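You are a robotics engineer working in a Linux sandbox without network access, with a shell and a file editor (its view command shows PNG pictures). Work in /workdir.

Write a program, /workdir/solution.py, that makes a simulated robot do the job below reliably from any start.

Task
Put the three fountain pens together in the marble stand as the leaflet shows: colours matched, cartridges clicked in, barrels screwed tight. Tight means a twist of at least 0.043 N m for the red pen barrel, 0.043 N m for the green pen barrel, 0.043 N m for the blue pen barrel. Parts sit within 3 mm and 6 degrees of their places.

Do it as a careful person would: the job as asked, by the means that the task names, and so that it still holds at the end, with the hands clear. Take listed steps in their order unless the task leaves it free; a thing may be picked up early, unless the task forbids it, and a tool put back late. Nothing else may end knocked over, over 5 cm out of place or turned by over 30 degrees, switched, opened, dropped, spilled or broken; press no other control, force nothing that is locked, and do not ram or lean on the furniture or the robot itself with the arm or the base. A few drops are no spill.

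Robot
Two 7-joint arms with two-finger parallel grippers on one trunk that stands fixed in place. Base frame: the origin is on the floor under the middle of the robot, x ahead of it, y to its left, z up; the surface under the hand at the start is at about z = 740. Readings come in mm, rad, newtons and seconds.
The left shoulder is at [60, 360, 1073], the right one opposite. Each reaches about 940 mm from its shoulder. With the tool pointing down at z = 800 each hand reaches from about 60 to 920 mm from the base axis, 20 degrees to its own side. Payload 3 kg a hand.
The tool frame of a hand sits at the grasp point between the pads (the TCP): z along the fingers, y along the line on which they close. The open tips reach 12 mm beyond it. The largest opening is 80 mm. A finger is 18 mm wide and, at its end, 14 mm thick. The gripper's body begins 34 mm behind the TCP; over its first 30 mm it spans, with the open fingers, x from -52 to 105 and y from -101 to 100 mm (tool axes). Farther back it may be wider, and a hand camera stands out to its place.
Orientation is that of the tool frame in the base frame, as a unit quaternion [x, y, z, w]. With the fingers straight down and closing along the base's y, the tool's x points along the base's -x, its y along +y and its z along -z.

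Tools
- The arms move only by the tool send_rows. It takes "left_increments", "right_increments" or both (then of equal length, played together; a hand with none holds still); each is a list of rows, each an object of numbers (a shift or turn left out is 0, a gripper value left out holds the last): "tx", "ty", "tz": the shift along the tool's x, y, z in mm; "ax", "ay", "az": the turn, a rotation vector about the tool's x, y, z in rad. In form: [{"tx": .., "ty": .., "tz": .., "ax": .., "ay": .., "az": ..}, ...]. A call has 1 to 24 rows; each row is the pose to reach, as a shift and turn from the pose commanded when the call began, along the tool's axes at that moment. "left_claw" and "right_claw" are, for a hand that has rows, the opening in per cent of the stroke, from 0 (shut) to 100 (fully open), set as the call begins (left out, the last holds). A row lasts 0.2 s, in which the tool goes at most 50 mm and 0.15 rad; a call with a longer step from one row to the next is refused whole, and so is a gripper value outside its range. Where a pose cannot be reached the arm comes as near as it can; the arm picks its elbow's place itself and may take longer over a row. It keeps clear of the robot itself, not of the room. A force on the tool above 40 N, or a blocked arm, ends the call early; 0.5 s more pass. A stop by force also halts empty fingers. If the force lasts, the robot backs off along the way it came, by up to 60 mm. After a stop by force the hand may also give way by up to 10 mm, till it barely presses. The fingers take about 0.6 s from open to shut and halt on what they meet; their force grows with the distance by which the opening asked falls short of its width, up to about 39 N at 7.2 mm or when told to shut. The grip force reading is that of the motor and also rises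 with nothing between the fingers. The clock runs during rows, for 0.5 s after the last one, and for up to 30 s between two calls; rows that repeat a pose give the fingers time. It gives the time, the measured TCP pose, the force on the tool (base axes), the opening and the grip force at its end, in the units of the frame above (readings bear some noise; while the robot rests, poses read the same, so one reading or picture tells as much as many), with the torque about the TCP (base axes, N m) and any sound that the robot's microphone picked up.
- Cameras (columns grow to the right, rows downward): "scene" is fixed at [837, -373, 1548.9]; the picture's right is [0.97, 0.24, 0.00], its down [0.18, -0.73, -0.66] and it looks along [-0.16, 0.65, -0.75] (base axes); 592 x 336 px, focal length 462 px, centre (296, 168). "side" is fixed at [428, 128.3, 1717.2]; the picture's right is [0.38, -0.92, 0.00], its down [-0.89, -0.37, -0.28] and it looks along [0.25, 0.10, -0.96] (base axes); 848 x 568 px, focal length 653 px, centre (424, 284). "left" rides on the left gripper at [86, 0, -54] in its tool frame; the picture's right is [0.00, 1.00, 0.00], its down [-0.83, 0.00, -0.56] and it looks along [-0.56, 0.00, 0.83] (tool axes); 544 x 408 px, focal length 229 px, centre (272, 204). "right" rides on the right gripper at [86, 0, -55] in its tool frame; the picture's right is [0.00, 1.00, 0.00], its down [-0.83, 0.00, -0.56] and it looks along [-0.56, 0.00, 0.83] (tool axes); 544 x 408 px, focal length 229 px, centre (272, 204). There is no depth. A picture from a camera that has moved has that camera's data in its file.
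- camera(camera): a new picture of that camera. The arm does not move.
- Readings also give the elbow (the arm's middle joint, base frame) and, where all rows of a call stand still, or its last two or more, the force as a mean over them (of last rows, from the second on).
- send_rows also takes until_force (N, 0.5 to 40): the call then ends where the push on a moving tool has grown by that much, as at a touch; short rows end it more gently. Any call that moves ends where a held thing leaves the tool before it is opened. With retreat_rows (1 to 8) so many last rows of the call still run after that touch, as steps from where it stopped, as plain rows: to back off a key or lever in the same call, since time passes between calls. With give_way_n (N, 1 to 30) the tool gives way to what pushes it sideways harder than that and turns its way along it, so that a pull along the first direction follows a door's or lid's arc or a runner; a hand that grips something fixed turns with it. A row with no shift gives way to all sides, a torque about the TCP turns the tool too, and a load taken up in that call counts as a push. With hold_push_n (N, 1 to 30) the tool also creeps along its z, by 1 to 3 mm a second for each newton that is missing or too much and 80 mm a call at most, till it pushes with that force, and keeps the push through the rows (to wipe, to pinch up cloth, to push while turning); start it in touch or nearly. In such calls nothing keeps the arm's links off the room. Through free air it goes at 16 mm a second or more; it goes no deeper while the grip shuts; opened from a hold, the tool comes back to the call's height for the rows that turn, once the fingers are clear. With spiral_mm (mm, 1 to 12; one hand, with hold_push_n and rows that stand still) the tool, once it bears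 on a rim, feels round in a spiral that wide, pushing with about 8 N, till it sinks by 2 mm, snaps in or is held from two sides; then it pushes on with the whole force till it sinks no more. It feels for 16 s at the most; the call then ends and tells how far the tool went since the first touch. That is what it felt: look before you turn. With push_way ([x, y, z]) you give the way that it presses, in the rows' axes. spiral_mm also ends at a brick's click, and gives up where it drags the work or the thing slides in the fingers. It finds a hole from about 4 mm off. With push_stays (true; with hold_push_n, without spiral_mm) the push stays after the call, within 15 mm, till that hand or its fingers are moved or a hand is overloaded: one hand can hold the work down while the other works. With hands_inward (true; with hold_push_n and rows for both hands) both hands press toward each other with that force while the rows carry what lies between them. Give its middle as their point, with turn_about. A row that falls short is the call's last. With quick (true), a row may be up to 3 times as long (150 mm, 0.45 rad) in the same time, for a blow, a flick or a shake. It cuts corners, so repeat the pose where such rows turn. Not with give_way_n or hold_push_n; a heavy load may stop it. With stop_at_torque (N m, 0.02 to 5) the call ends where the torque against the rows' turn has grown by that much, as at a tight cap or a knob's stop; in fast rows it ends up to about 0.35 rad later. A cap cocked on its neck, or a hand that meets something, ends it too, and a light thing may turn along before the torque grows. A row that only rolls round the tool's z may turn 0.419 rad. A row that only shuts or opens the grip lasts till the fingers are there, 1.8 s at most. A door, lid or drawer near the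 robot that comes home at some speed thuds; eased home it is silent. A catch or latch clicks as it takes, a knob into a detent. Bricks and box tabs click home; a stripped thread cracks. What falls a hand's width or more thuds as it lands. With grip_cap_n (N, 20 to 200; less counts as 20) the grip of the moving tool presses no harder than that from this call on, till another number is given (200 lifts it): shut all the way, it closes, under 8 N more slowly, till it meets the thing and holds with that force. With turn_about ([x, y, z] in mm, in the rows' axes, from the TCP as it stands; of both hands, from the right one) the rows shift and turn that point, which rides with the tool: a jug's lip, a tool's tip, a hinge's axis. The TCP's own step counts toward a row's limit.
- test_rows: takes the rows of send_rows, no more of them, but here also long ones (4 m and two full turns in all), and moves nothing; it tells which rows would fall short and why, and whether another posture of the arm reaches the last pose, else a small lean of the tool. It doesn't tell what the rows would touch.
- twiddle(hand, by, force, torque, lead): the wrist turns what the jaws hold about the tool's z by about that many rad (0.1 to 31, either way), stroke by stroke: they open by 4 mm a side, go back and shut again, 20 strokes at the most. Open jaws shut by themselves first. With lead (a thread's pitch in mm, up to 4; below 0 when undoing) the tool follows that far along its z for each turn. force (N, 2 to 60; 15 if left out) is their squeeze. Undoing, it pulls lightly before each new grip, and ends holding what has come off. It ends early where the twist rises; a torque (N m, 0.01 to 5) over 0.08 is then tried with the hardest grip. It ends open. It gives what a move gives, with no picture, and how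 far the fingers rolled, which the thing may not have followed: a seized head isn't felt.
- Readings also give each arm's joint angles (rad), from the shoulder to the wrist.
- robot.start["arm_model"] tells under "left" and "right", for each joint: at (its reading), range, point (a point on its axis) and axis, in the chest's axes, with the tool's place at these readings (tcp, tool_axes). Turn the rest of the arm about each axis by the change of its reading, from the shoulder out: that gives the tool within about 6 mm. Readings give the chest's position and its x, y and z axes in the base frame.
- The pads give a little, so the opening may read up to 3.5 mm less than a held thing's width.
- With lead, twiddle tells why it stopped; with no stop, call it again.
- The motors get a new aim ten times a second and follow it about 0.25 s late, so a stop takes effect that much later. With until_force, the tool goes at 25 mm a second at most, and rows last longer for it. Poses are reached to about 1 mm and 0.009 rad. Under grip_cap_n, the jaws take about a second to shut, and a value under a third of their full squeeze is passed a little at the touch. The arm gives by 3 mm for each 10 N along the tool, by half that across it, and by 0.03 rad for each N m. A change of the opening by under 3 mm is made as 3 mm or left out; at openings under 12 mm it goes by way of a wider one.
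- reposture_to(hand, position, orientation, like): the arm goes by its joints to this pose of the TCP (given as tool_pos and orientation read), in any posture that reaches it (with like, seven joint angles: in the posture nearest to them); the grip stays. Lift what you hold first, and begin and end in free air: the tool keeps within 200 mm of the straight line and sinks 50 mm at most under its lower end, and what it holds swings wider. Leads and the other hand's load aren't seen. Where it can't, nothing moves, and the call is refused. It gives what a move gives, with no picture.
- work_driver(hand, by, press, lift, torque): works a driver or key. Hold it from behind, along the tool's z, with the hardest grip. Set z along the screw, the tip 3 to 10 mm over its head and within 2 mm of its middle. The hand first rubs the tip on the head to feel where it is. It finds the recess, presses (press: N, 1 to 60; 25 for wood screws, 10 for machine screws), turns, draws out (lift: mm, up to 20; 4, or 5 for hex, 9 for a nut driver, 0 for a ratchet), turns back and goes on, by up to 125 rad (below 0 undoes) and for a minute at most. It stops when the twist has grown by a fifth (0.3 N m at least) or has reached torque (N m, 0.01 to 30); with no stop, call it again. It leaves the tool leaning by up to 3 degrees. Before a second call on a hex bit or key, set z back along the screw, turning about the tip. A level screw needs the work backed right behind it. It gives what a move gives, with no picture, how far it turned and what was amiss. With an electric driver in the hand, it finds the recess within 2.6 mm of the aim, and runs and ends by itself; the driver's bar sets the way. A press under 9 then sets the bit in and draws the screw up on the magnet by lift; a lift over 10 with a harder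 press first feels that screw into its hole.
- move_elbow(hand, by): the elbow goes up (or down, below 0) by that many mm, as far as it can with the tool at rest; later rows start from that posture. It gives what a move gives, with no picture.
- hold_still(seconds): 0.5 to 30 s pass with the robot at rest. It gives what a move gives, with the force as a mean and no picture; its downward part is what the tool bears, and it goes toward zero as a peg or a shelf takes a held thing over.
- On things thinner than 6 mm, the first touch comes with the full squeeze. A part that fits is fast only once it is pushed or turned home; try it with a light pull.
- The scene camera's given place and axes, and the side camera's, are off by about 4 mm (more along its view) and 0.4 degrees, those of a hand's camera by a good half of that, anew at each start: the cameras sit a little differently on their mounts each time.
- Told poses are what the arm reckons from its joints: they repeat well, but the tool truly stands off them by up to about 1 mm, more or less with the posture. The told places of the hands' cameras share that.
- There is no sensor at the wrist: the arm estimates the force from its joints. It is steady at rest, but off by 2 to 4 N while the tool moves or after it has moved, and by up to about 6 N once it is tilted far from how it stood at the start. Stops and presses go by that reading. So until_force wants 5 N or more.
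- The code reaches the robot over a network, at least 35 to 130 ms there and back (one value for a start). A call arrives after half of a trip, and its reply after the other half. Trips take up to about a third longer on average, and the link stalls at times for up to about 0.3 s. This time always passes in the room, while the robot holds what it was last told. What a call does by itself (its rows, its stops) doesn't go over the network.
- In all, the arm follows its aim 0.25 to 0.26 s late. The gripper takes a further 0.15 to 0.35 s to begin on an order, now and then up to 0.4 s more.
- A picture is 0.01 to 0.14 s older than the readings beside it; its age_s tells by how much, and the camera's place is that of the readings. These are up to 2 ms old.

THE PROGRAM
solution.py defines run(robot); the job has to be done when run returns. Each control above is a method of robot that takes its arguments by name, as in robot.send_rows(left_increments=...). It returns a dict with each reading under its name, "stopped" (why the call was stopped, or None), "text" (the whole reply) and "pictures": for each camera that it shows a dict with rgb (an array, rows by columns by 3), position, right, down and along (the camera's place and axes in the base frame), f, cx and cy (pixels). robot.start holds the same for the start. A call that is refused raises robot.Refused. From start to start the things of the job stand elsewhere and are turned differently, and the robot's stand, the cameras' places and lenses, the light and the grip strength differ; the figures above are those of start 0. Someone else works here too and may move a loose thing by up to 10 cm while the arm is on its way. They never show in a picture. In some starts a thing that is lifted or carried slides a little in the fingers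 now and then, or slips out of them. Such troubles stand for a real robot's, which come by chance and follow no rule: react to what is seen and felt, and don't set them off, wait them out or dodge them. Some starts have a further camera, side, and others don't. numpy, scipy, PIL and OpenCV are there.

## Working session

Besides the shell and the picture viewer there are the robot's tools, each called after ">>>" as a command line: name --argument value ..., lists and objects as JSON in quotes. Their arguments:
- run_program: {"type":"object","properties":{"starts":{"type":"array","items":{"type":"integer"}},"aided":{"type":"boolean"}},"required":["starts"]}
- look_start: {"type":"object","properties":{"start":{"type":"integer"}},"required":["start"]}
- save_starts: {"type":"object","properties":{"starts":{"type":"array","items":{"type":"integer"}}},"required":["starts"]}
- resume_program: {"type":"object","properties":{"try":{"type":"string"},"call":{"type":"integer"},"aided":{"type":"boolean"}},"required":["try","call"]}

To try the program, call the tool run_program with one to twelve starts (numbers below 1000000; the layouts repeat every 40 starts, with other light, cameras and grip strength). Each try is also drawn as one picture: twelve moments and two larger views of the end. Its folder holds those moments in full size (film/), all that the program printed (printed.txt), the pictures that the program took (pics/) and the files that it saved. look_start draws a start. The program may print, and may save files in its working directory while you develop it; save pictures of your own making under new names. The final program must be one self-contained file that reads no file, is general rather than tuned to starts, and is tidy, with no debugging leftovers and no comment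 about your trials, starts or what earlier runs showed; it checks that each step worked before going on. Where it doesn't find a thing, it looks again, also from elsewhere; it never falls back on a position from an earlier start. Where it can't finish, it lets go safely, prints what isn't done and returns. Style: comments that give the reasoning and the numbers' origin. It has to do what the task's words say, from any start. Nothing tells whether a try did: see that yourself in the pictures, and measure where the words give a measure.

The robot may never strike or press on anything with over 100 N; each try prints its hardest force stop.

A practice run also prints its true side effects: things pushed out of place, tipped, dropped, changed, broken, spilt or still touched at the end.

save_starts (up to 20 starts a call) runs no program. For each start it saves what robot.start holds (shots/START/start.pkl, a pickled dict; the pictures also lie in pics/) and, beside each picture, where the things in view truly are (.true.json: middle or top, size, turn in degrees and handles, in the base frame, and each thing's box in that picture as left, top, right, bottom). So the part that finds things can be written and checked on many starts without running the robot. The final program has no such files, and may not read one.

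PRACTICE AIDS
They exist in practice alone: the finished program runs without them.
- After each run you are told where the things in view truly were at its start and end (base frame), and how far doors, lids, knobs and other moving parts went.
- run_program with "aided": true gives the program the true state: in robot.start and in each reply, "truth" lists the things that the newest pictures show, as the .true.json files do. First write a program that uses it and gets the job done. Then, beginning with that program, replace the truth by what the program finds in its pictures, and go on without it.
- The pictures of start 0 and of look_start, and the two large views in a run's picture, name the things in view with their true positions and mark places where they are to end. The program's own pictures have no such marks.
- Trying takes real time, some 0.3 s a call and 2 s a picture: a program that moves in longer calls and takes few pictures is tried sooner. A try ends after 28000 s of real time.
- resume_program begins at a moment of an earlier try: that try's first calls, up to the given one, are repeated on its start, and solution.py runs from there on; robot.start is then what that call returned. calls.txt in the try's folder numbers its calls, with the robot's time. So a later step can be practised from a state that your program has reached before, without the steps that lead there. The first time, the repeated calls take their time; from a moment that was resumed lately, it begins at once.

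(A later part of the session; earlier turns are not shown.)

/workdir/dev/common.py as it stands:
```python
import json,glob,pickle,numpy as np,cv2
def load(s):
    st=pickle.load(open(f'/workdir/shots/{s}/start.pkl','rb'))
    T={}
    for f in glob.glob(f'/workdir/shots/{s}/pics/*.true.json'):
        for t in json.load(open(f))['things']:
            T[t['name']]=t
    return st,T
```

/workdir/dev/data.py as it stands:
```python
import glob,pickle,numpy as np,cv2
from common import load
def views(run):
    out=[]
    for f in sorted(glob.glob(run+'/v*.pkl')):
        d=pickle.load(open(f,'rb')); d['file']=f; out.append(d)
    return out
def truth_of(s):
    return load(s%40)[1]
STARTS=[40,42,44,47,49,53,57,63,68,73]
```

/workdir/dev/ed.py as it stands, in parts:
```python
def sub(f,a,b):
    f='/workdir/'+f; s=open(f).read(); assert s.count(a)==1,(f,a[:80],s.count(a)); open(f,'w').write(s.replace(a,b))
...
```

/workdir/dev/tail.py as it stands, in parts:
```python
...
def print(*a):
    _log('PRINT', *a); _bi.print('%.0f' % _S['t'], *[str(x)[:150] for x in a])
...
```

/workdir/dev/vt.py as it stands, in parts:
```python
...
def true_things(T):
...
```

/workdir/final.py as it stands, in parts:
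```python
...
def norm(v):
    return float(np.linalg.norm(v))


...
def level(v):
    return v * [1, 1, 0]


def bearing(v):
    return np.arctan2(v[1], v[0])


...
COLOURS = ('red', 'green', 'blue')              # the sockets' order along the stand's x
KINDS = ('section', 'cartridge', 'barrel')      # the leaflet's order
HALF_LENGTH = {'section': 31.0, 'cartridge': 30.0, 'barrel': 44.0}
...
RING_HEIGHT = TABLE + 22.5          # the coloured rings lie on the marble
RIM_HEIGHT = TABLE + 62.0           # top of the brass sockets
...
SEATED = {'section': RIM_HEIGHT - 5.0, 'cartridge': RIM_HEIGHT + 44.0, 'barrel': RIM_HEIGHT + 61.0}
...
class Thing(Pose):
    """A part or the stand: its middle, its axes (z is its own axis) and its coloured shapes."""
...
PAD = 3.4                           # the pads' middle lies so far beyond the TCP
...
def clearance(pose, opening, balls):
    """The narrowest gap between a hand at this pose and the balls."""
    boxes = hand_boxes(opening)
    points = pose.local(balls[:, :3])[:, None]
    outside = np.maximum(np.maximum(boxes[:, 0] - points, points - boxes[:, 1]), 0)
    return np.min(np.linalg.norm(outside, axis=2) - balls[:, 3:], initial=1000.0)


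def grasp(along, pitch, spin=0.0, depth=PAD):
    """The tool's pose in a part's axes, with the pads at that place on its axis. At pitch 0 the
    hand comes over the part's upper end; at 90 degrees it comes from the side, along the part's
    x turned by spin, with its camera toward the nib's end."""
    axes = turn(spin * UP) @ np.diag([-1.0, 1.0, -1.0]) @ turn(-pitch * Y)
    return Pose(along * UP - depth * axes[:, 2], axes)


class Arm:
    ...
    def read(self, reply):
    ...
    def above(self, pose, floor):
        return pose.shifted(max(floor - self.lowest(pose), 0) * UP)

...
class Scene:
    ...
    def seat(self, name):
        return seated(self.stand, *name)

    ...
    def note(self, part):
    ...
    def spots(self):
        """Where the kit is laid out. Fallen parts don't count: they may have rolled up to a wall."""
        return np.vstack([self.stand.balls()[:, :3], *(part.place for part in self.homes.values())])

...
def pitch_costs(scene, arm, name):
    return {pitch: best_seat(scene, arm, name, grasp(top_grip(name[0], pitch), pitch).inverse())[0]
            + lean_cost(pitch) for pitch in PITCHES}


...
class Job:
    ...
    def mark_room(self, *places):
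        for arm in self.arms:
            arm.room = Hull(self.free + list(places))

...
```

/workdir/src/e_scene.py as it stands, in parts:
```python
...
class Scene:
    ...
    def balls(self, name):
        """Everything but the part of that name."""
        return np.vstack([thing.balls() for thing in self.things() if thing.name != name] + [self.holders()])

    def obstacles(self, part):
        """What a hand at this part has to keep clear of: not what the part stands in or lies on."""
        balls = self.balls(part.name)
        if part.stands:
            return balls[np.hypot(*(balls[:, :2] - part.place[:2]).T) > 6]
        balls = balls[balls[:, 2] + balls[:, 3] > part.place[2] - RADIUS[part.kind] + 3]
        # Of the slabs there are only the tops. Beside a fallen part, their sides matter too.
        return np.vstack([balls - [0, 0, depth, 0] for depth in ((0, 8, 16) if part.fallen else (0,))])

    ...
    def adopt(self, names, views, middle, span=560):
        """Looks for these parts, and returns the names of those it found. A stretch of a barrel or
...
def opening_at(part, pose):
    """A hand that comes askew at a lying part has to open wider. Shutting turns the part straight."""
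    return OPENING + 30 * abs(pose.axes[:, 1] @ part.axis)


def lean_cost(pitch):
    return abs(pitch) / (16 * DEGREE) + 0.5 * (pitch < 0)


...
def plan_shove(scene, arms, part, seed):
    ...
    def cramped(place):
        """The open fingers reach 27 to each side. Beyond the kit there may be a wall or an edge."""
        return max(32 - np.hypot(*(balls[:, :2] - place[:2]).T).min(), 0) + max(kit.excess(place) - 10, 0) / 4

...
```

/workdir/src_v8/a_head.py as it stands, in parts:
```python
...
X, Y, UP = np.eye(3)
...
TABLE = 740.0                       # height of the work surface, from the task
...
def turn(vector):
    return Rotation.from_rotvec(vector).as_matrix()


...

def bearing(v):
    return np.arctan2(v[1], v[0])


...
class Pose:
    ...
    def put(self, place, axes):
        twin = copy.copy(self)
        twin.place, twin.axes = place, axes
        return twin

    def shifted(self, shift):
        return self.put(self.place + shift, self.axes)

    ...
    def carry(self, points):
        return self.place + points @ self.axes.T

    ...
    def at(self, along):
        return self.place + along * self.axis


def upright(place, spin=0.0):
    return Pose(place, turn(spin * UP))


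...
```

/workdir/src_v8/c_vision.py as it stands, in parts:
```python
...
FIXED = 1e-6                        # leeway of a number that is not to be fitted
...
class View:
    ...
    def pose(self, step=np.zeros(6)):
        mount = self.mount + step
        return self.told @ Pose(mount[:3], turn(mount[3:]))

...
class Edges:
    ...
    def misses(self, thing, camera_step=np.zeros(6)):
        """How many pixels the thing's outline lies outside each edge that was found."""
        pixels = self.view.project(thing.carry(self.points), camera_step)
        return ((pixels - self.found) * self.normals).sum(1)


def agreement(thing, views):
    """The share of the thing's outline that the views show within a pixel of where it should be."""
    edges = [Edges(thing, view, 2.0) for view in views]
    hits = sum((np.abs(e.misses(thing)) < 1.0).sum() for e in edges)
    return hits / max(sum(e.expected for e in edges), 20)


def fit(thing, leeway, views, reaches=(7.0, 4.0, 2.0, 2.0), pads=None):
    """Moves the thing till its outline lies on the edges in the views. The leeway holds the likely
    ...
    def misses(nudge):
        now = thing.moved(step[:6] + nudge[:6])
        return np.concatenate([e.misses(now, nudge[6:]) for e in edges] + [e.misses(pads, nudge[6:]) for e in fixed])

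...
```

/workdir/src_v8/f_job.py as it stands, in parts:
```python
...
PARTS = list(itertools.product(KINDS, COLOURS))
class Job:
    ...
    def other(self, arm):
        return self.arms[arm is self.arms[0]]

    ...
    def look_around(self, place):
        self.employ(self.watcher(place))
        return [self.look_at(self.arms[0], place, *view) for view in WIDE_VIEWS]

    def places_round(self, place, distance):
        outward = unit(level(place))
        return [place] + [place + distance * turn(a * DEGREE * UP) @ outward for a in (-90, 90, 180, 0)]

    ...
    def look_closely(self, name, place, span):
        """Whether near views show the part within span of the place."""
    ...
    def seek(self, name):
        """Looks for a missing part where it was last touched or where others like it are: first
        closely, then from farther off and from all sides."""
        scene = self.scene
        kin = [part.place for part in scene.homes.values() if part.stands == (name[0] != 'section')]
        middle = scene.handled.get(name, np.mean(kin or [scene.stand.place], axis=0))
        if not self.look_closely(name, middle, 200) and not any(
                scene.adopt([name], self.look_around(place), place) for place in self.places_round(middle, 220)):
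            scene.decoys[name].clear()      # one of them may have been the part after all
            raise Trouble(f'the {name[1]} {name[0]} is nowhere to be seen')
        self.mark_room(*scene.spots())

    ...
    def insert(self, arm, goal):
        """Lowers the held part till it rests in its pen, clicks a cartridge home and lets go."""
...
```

```bash
cd /workdir && cd dev && python3 - <<'EOF'
from common import load
exec(open('/workdir/final.py').read())
from vt import true_things
np.set_printoptions(suppress=True,precision=1,linewidth=250)
for s in range(40):
    st,T=load(s)
    class R: start=st; Refused=ValueError
    try: TT=[Thing(t.kind,t.colour,t.place,t.axes,t.sunk) for t in true_things(T)]
    except KeyError as e: print(s,'missing',e); continue
    TT[0].place[2]=RING_HEIGHT
    j=Job(R); sc=j.scene; sc.stand=TT[0]
    for t in TT[1:]: sc.note(t)
    j.mark_room(*sc.spots())
    out=[]
    for c in COLOURS:
        p=sc.seat(('section',c)).place
        d=min(norm(level(p-a.shoulder)) for a in j.arms)
        out.append('%4.0f %s'%(d,np.array([min(min(pitch_costs(sc,a,(k,c)).values()) for a in j.arms) for k in KINDS])))
    print(s,TT[0].place[:2],'%.0f'%np.degrees(bearing(TT[0].axes[:,0])),*out,flush=True)
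EOF
```

```text
0 [797.  98.] 96  814 [2.  1.5 1.5]  782 [1.4 0.8 0.8]  755 [0. 0. 0.]
1 [737. 251.] 85  694 [0. 0. 0.]  686 [0. 0. 0.]  684 [0.1 0.1 0.1]
2 [749. 268.] -73  670 [0. 0. 0.]  695 [0. 0. 0.]  726 [0. 0. 0.]
3 [800. 274.] 71  733 [0. 0. 0.]  745 [0. 0. 0.]  762 [0.5 0.5 0.6]
4 [792. 423.] -81  733 [0.1 0.1 0.1]  734 [0. 0. 0.]  742 [0. 0. 0.]
5 [749. 191.] 89  727 [0. 0. 0.]  709 [0. 0. 0.]  697 [0. 0. 0.]
6 [798.  94.] 69  786 [0.8 0.8 0.8]  784 [0.8 0.8 0.8]  789 [0.8 0.8 0.8]
7 [ 846. -211.] 53  751 [0. 0. 0.]  800 [1.  0.8 0.8]  851 [2.3 2.2 2.2]
8 [742.   5.] 101  757 [0.  0.  0.1]  769 [0.8 0.8 0.8]  729 [0. 0. 0.]
9 [ 911. -183.] -178  936 [inf inf inf]  869 [3.7 3.  2.8]  802 [1.1 0.9 1. ]
10 [785. 136.] 51  736 [0. 0. 0.]  759 [0.1 0.1 0.3]  787 [0.8 0.8 0.8]
11 [790. 226.] 79  745 [0. 0. 0.]  742 [0. 0. 0.]  746 [0. 0. 0.]
12 [803. 175.] 108  804 [1.3 1.  1.1]  766 [0.7 0.7 0.8]  732 [0. 0. 0.]
13 [771. 170.] 107  774 [0.8 0.8 0.8]  736 [0. 0. 0.]  702 [0. 0. 0.]
14 [754. 327.] -98  704 [0.2 0.2 0.2]  695 [0. 0. 0.]  692 [0. 0. 0.]
15 [753. 373.] -78  684 [0. 0. 0.]  693 [0. 0. 0.]  709 [0. 0. 0.]
16 [765. 137.] -116  752 [0. 0. 0.]  739 [0. 0. 0.]  732 [0. 0. 0.]
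17 [700. 139.] 4  615 [0. 0. 0.]  677 [0. 0. 0.]  740 [0. 0. 0.]
18 [791. 112.] 73  777 [0.8 0.8 0.8]  772 [0.8 0.8 0.8]  773 [0.8 0.8 0.8]
19 [744. 214.] 108  736 [0. 0. 0.]  699 [0. 0. 0.]  668 [0. 0. 0.]
20 [787. 238.] -94  733 [0. 0. 0.]  737 [0. 0. 0.]  747 [0. 0. 0.]
21 [710. 194.] -14  602 [0. 0. 0.]  670 [0. 0. 0.]  738 [0. 0. 0.]
22 [763. 153.] 83  747 [0. 0. 0.]  732 [0. 0. 0.]  724 [0. 0. 0.]
23 [ 670. -447.] 60  594 [0. 0. 0.]  616 [0. 0. 0.]  645 [0. 0. 0.]
24 [749. 232.] -95  698 [0.1 0.1 0.1]  701 [0. 0. 0.]  711 [0. 0. 0.]
25 [780. 235.] 128  783 [0.8 0.8 0.8]  731 [0. 0. 0.]  682 [0. 0. 0.]
26 [777. 324.] -102  731 [0.4 0.4 0.4]  718 [0. 0. 0.]  710 [0. 0. 0.]
27 [794. 165.] -81  734 [0. 0. 0.]  759 [0.2 0.2 0.3]  789 [0.8 0.8 0.8]
28 [778. 187.] 44  704 [0. 0. 0.]  738 [0. 0. 0.]  777 [0.8 0.8 0.8]
29 [743. 187.] -92  693 [0. 0. 0.]  705 [0. 0. 0.]  722 [0. 0. 0.]
30 [791.  15.] 85  788 [0.8 0.8 0.8]  808 [1.5 1.4 1.5]  787 [0.8 0.8 0.8]
31 [772. 227.] -59  681 [0. 0. 0.]  724 [0. 0. 0.]  771 [0.8 0.8 0.8]
32 [761. 335.] -123  739 [0.4 0.4 0.4]  701 [0. 0. 0.]  669 [0. 0. 0.]
33 [777. -16.] 89  767 [0.8 0.8 0.8]  795 [0.8 0.8 0.8]  781 [0.8 0.8 0.8]
34 [759.   0.] 88  756 [0. 0. 0.]  786 [0.8 0.8 0.8]  760 [0.2 0.2 0.3]
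35 [ 806. -313.] -107  774 [0.8 0.8 0.8]  748 [0. 0. 0.]  726 [0. 0. 0.]
36 [777. 176.] 128  795 [0.8 0.8 0.8]  740 [0. 0. 0.]  688 [0. 0. 0.]
37 [732. 268.] 98  700 [0. 0. 0.]  678 [0. 0. 0.]  663 [0. 0. 0.]
38 [816. 356.] 95  765 [0.6 0.7 0.8]  756 [0. 0. 0.]  753 [0.2 0.2 0.2]
39 [751.   1.] -103  764 [0.6 0.6 0.7]  778 [0.8 0.8 0.8]  737 [0. 0. 0.]
```

```bash
cd /workdir && ls runs/038_start2009 | head -20; grep -H "not where it was" runs/*/printed.txt | cut -c1-130 | tail -50; ls -d runs/*start* | wc -l
```

```text
calls.txt
errs.txt
film
film.png
log.txt
pics
printed.txt
solution.py
v001.pkl
v002.pkl
v003.pkl
v004.pkl
v005.pkl
v006.pkl
v007.pkl
v008.pkl
v009.pkl
v010.pkl
v011.pkl
v012.pkl
runs/019_start12/printed.txt:79 the stand is not where it was
runs/019_start12/printed.txt:81 the stand is not where it was
runs/019_start12/printed.txt:82 the stand is not where it was
runs/019_start12/printed.txt:84 the stand is not where it was
runs/019_start12/printed.txt:86 the stand is not where it was
runs/019_start12/printed.txt:86 not done: the stand is not where it was
runs/019_start6/printed.txt:379 the stand is not where it was
runs/019_start6/printed.txt:396 the stand is not where it was
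runs/019_start6/printed.txt:414 the stand is not where it was
runs/019_start6/printed.txt:432 the stand is not where it was
runs/019_start6/printed.txt:450 the stand is not where it was
runs/019_start6/printed.txt:450 not done: the stand is not where it was
runs/019_start8/printed.txt:194 the green section is not where it was
runs/019_start8/printed.txt:219 the green section is not where it was
runs/019_start8/printed.txt:249 the green section is not where it was
runs/019_start8/printed.txt:278 the green section is not where it was
runs/019_start8/printed.txt:278 not done: the green section is not where it was
runs/020_start23/printed.txt:722 the stand is not where it was
runs/020_start23/printed.txt:742 the stand is not where it was
runs/020_start23/printed.txt:762 the stand is not where it was
runs/020_start23/printed.txt:783 the stand is not where it was
runs/020_start23/printed.txt:803 the stand is not where it was
runs/020_start23/printed.txt:824 the stand is not where it was
runs/020_start9/printed.txt:979 the stand is not where it was
runs/034_start1001/printed.txt:270 the red section is not where it was
runs/034_start1001/printed.txt:449 the red section is not where it was
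runs/034_start1001/printed.txt:533 the red section is not where it was
runs/034_start1001/printed.txt:614 the red section is not where it was
runs/034_start1001/printed.txt:706 the red section is not where it was
runs/034_start1001/printed.txt:798 the red section is not where it was
runs/034_start1001/printed.txt:875 the red section is not where it was
runs/034_start1004/printed.txt:431 the red section is not where it was
runs/034_start1008/printed.txt:645 the green section is not where it was
runs/034_start1008/printed.txt:872 the green section is not where it was
runs/034_start1008/printed.txt:908 the green section is not where it was
runs/034_start1008/printed.txt:944 the green section is not where it was
runs/034_start1008/printed.txt:979 the green section is not where it was
runs/034_start1008/printed.txt:1012 the green section is not where it was
runs/034_start1011/printed.txt:121 the red section is not where it was
runs/034_start1012/printed.txt:665 the blue section is not where it was
runs/035_start1109/printed.txt:474 the green cartridge is not where it was
runs/037_start1119/printed.txt:306 the red section is not where it was
runs/037_start1119/printed.txt:353 the red section is not where it was
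runs/037_start1119/printed.txt:442 the red section is not where it was
runs/037_start1119/printed.txt:588 the blue barrel is not where it was
runs/037_start1119/printed.txt:1095 the red section is not where it was
runs/037_start1119/printed.txt:1242 the red section is not where it was
runs/037_start1119/printed.txt:1284 the red section is not where it was
127
```

View /workdir/runs/038_start2009/film.png

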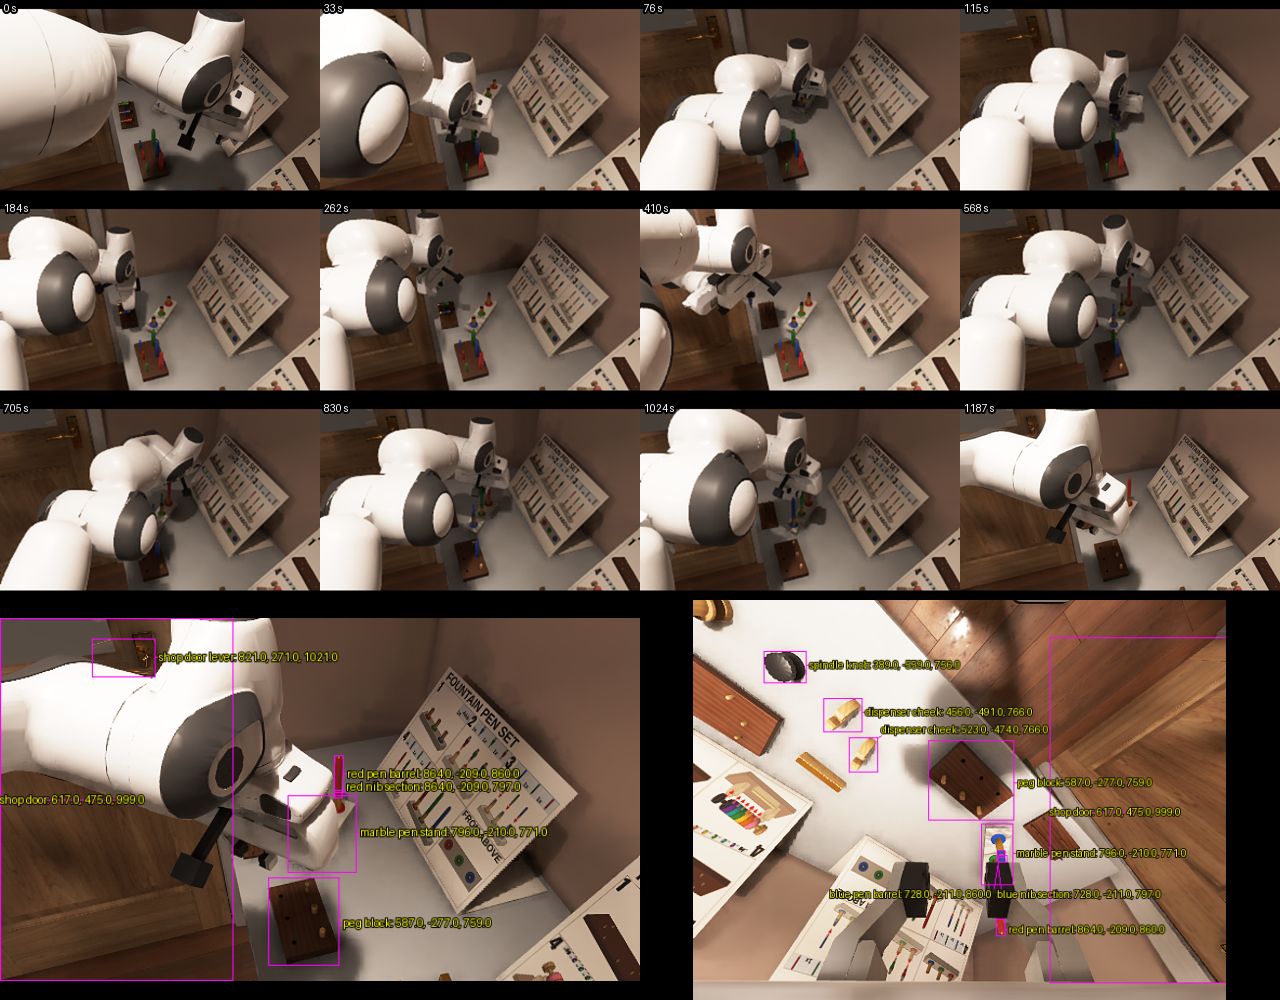

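```bash
cd /workdir && awk 'length>112{print FILENAME":"FNR": "length": "$0}' src/*.py
```

```text
src/c_vision.py:76: 114:     CORNERS = np.array([(9.6, 1.5, 8.9), (9.6, 9.0, 8.9), (9.6, 9.0, -5.0), (-9.6, 9.0, -5.0), (-9.6, 1.5, -5.0)])
src/c_vision.py:165: 117:         return np.concatenate([e.misses(now, nudge[6:]) for e in edges] + [e.misses(pads, nudge[6:]) for e in fixed])
src/e_scene.py:47: 113:     slides, guesses = np.array(list(itertools.product((-2 * across, 0, 2 * across), [0], range(-15, 16, 3)))), []
src/e_scene.py:53: 118:     moved = max((fit(guess, np.array([across, aside, 6.0, 0.005, 0.15, FIXED]), views, reaches) for guess in guesses),
src/e_scene.py:70: 115:     return max(cartridge, cartridge.put(cartridge.at(low + high), cartridge.axes @ turn(np.pi * X)), key=lightness)
src/e_scene.py:131: 117:                 way = max((kin.place - part.place for kin in self.homes.values() if kin.kind == part.kind), key=norm)
src/e_scene.py:234: 122:         gap = min(clearance(poses[i], opening_at(part, poses[i]), balls), poses[i].carry(body)[..., 2].min() - TABLE - 10)
src/e_scene.py:271: 118:             cost = abs(lean) / 10 + abs(roll) / 6 + abs(skew) / 6 + abs(slide) / 6 + 2 * (way < 0) + (depth - PAD) / 2
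src/e_scene.py:331: 119:             ways.append((cost + lean_cost(norm(lean)) + 3 * (side < 0), pose, length * ahead))  # rather not by the nib
src/e_scene.py:368: 121:     sockets = [Thing('section', colour, level(scene.seat(('section', colour)).place) + (RIM_HEIGHT - 31) * UP, np.eye(3))
src/f_job.py:48: 113:         homes = [upright([450 - 50 * i, (300 - 70 * i) * arm.side, TABLE + 340]) @ grasp(0, 0) for i in range(3)]
src/f_job.py:125: 120:         scene.adopt([name for name in PARTS if name not in scene.seated and name not in held], views, scene.stand.place)
src/f_job.py:150: 113:                 scene.adopt([name], self.look_around(place), place) for place in self.places_round(middle, 220)):
src/f_job.py:465: 119:         gaps = [clearance(pose, OPENING, balls) + np.hypot(*(balls[:, :2] - pose.place[:2]).T).min() for pose in poses]
```

```bash
cd /workdir && cat > /tmp/e2.py <<'EOF'
import sys; sys.path.insert(0,'dev')
from ed import *
A,C,E,F='src/a_head.py','src/c_vision.py','src/e_scene.py','src/f_job.py'
sub(A,'''def bearing(v):''','''def distances(balls, place):
    """How far the balls' middles lie from the place, seen from above."""
    return np.hypot(*(balls[:, :2] - place[:2]).T)


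def bearing(v):''')
sub(C,'''    CORNERS = np.array([(9.6, 1.5, 8.9), (9.6, 9.0, 8.9), (9.6, 9.0, -5.0), (-9.6, 9.0, -5.0), (-9.6, 1.5, -5.0)])
''','''    CORNERS = np.array([(9.6, 1.5, 8.9), (9.6, 9.0, 8.9), (9.6, 9.0, -5.0),
                        (-9.6, 9.0, -5.0), (-9.6, 1.5, -5.0)])
''')
sub(C,'''        return np.concatenate([e.misses(now, nudge[6:]) for e in edges] + [e.misses(pads, nudge[6:]) for e in fixed])
''','''        return np.concatenate([e.misses(now, nudge[6:]) for e in edges]
                              + [e.misses(pads, nudge[6:]) for e in fixed])
''')
sub(E,'''    slides, guesses = np.array(list(itertools.product((-2 * across, 0, 2 * across), [0], range(-15, 16, 3)))), []
''','''    slides = np.array(list(itertools.product((-2 * across, 0, 2 * across), [0], range(-15, 16, 3))))
    guesses = []
''')
sub(E,'''    moved = max((fit(guess, np.array([across, aside, 6.0, 0.005, 0.15, FIXED]), views, reaches) for guess in guesses),
                key=lambda seen: agreement(seen, views))
''','''    loosely = np.array([across, aside, 6.0, 0.005, 0.15, FIXED])
    moved = max((fit(guess, loosely, views, reaches) for guess in guesses), key=lambda it: agreement(it, views))
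''')
sub(E,'''    return max(cartridge, cartridge.put(cartridge.at(low + high), cartridge.axes @ turn(np.pi * X)), key=lightness)
''','''    flipped = cartridge.put(cartridge.at(low + high), cartridge.axes @ turn(np.pi * X))
    return max(cartridge, flipped, key=lightness)
''')
sub(E,'''                way = max((kin.place - part.place for kin in self.homes.values() if kin.kind == part.kind), key=norm)
''','''                kin = [other for other in self.homes.values() if other.kind == part.kind]
                way = max((other.place - part.place for other in kin), key=norm)
''')
sub(E,'''balls[np.hypot(*(balls[:, :2] - part.place[:2]).T) > 6]''','''balls[distances(balls, part.place) > 6]''')
sub(E,'''        gap = min(clearance(poses[i], opening_at(part, poses[i]), balls), poses[i].carry(body)[..., 2].min() - TABLE - 10)
''','''        gap = min(clearance(poses[i], opening_at(part, poses[i]), balls),
                  poses[i].carry(body)[..., 2].min() - TABLE - 10)
''')
sub(E,'''            cost = abs(lean) / 10 + abs(roll) / 6 + abs(skew) / 6 + abs(slide) / 6 + 2 * (way < 0) + (depth - PAD) / 2
''','''            cost = abs(lean) / 10 + (abs(roll) + abs(skew) + abs(slide)) / 6 + 2 * (way < 0) + (depth - PAD) / 2
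''')
sub(E,'''max(32 - np.hypot(*(balls[:, :2] - place[:2]).T).min(), 0)''','''max(32 - distances(balls, place).min(), 0)''')
sub(E,'''            ways.append((cost + lean_cost(norm(lean)) + 3 * (side < 0), pose, length * ahead))  # rather not by the nib
''','''            cost += lean_cost(norm(lean)) + 3 * (side < 0)      # rather not by the nib
            ways.append((cost, pose, length * ahead))
''')
sub(E,'''    sockets = [Thing('section', colour, level(scene.seat(('section', colour)).place) + (RIM_HEIGHT - 31) * UP, np.eye(3))
               for colour in COLOURS if ('cartridge', colour) not in scene.seated]
''','''    # A socket is gripped like a section whose top is level with the rim.
    down = (RIM_HEIGHT - HALF_LENGTH['section'] - SEATED['section']) * UP
    sockets = [scene.seat(('section', colour)).shifted(down)
               for colour in COLOURS if ('cartridge', colour) not in scene.seated]
''')
sub(F,'''        homes = [upright([450 - 50 * i, (300 - 70 * i) * arm.side, TABLE + 340]) @ grasp(0, 0) for i in range(3)]
''','''        homes = [upright([x, y * arm.side, TABLE + 340]) @ grasp(0, 0)
                 for x, y in ((450, 300), (400, 230), (350, 160))]
''')
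sub(F,'''        scene.adopt([name for name in PARTS if name not in scene.seated and name not in held], views, scene.stand.place)
''','''        wanted = [name for name in PARTS if name not in scene.seated and name not in held]
        scene.adopt(wanted, views, scene.stand.place)
''')
sub(F,'''        if not self.look_closely(name, middle, 200) and not any(
                scene.adopt([name], self.look_around(place), place) for place in self.places_round(middle, 220)):
''','''        places = self.places_round(middle, 220)
        if not self.look_closely(name, middle, 200) and not any(
                scene.adopt([name], self.look_around(place), place) for place in places):
''')
sub(F,'''np.hypot(*(balls[:, :2] - pose.place[:2]).T).min()''','''distances(balls, pose.place).min()''')
EOF
python3 /tmp/e2.py && awk 'length>112{print FILENAME":"FNR": "length": "$0}' src/*.py; grep -n "pivot\|sunk" src/e_scene.py src/f_job.py | head -30; sh dev/build.sh
```

```text
src/e_scene.py:9:    if thing.pivot:                 # in a pen, which has some play in its socket
src/e_scene.py:27:    needed = 0.25 if outlined > 0.45 else 0.6 if outlined > 0.33 or thing.pivot else np.inf
src/e_scene.py:56:    far = norm(moved.axis - part.axis) > 4 * DEGREE or norm(moved.at(part.pivot) - part.at(part.pivot)) > 3.5
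src/f_job.py:168:        axis, pivot = unit(hold.axis * [1, 0, 1]), hold.local(PAD * UP)[2]
src/f_job.py:169:        arm.hold = hold.put(hold.at(pivot) * [1, 0, 1] - pivot * axis, frame(axis, np.cross(Y, axis)))
src/f_job.py:170:        arm.hold.sunk, arm.hold.pivot, arm.clicked = 0.0, pivot, False
src/f_job.py:313:        if pitch < 55 * DEGREE and abs(hold.pivot - top_grip(kind, pitch)) < 6:
src/f_job.py:455:        sunk = before - self.barrel_height(name, self.let_go(arm, name))
src/f_job.py:456:        if sunk < (THREAD_TURNS - 1) * THREAD_PITCH:
src/f_job.py:457:            raise Trouble(f'the {barrel} has gone down its thread by only {sunk:.1f} mm')
1772 final.py
```

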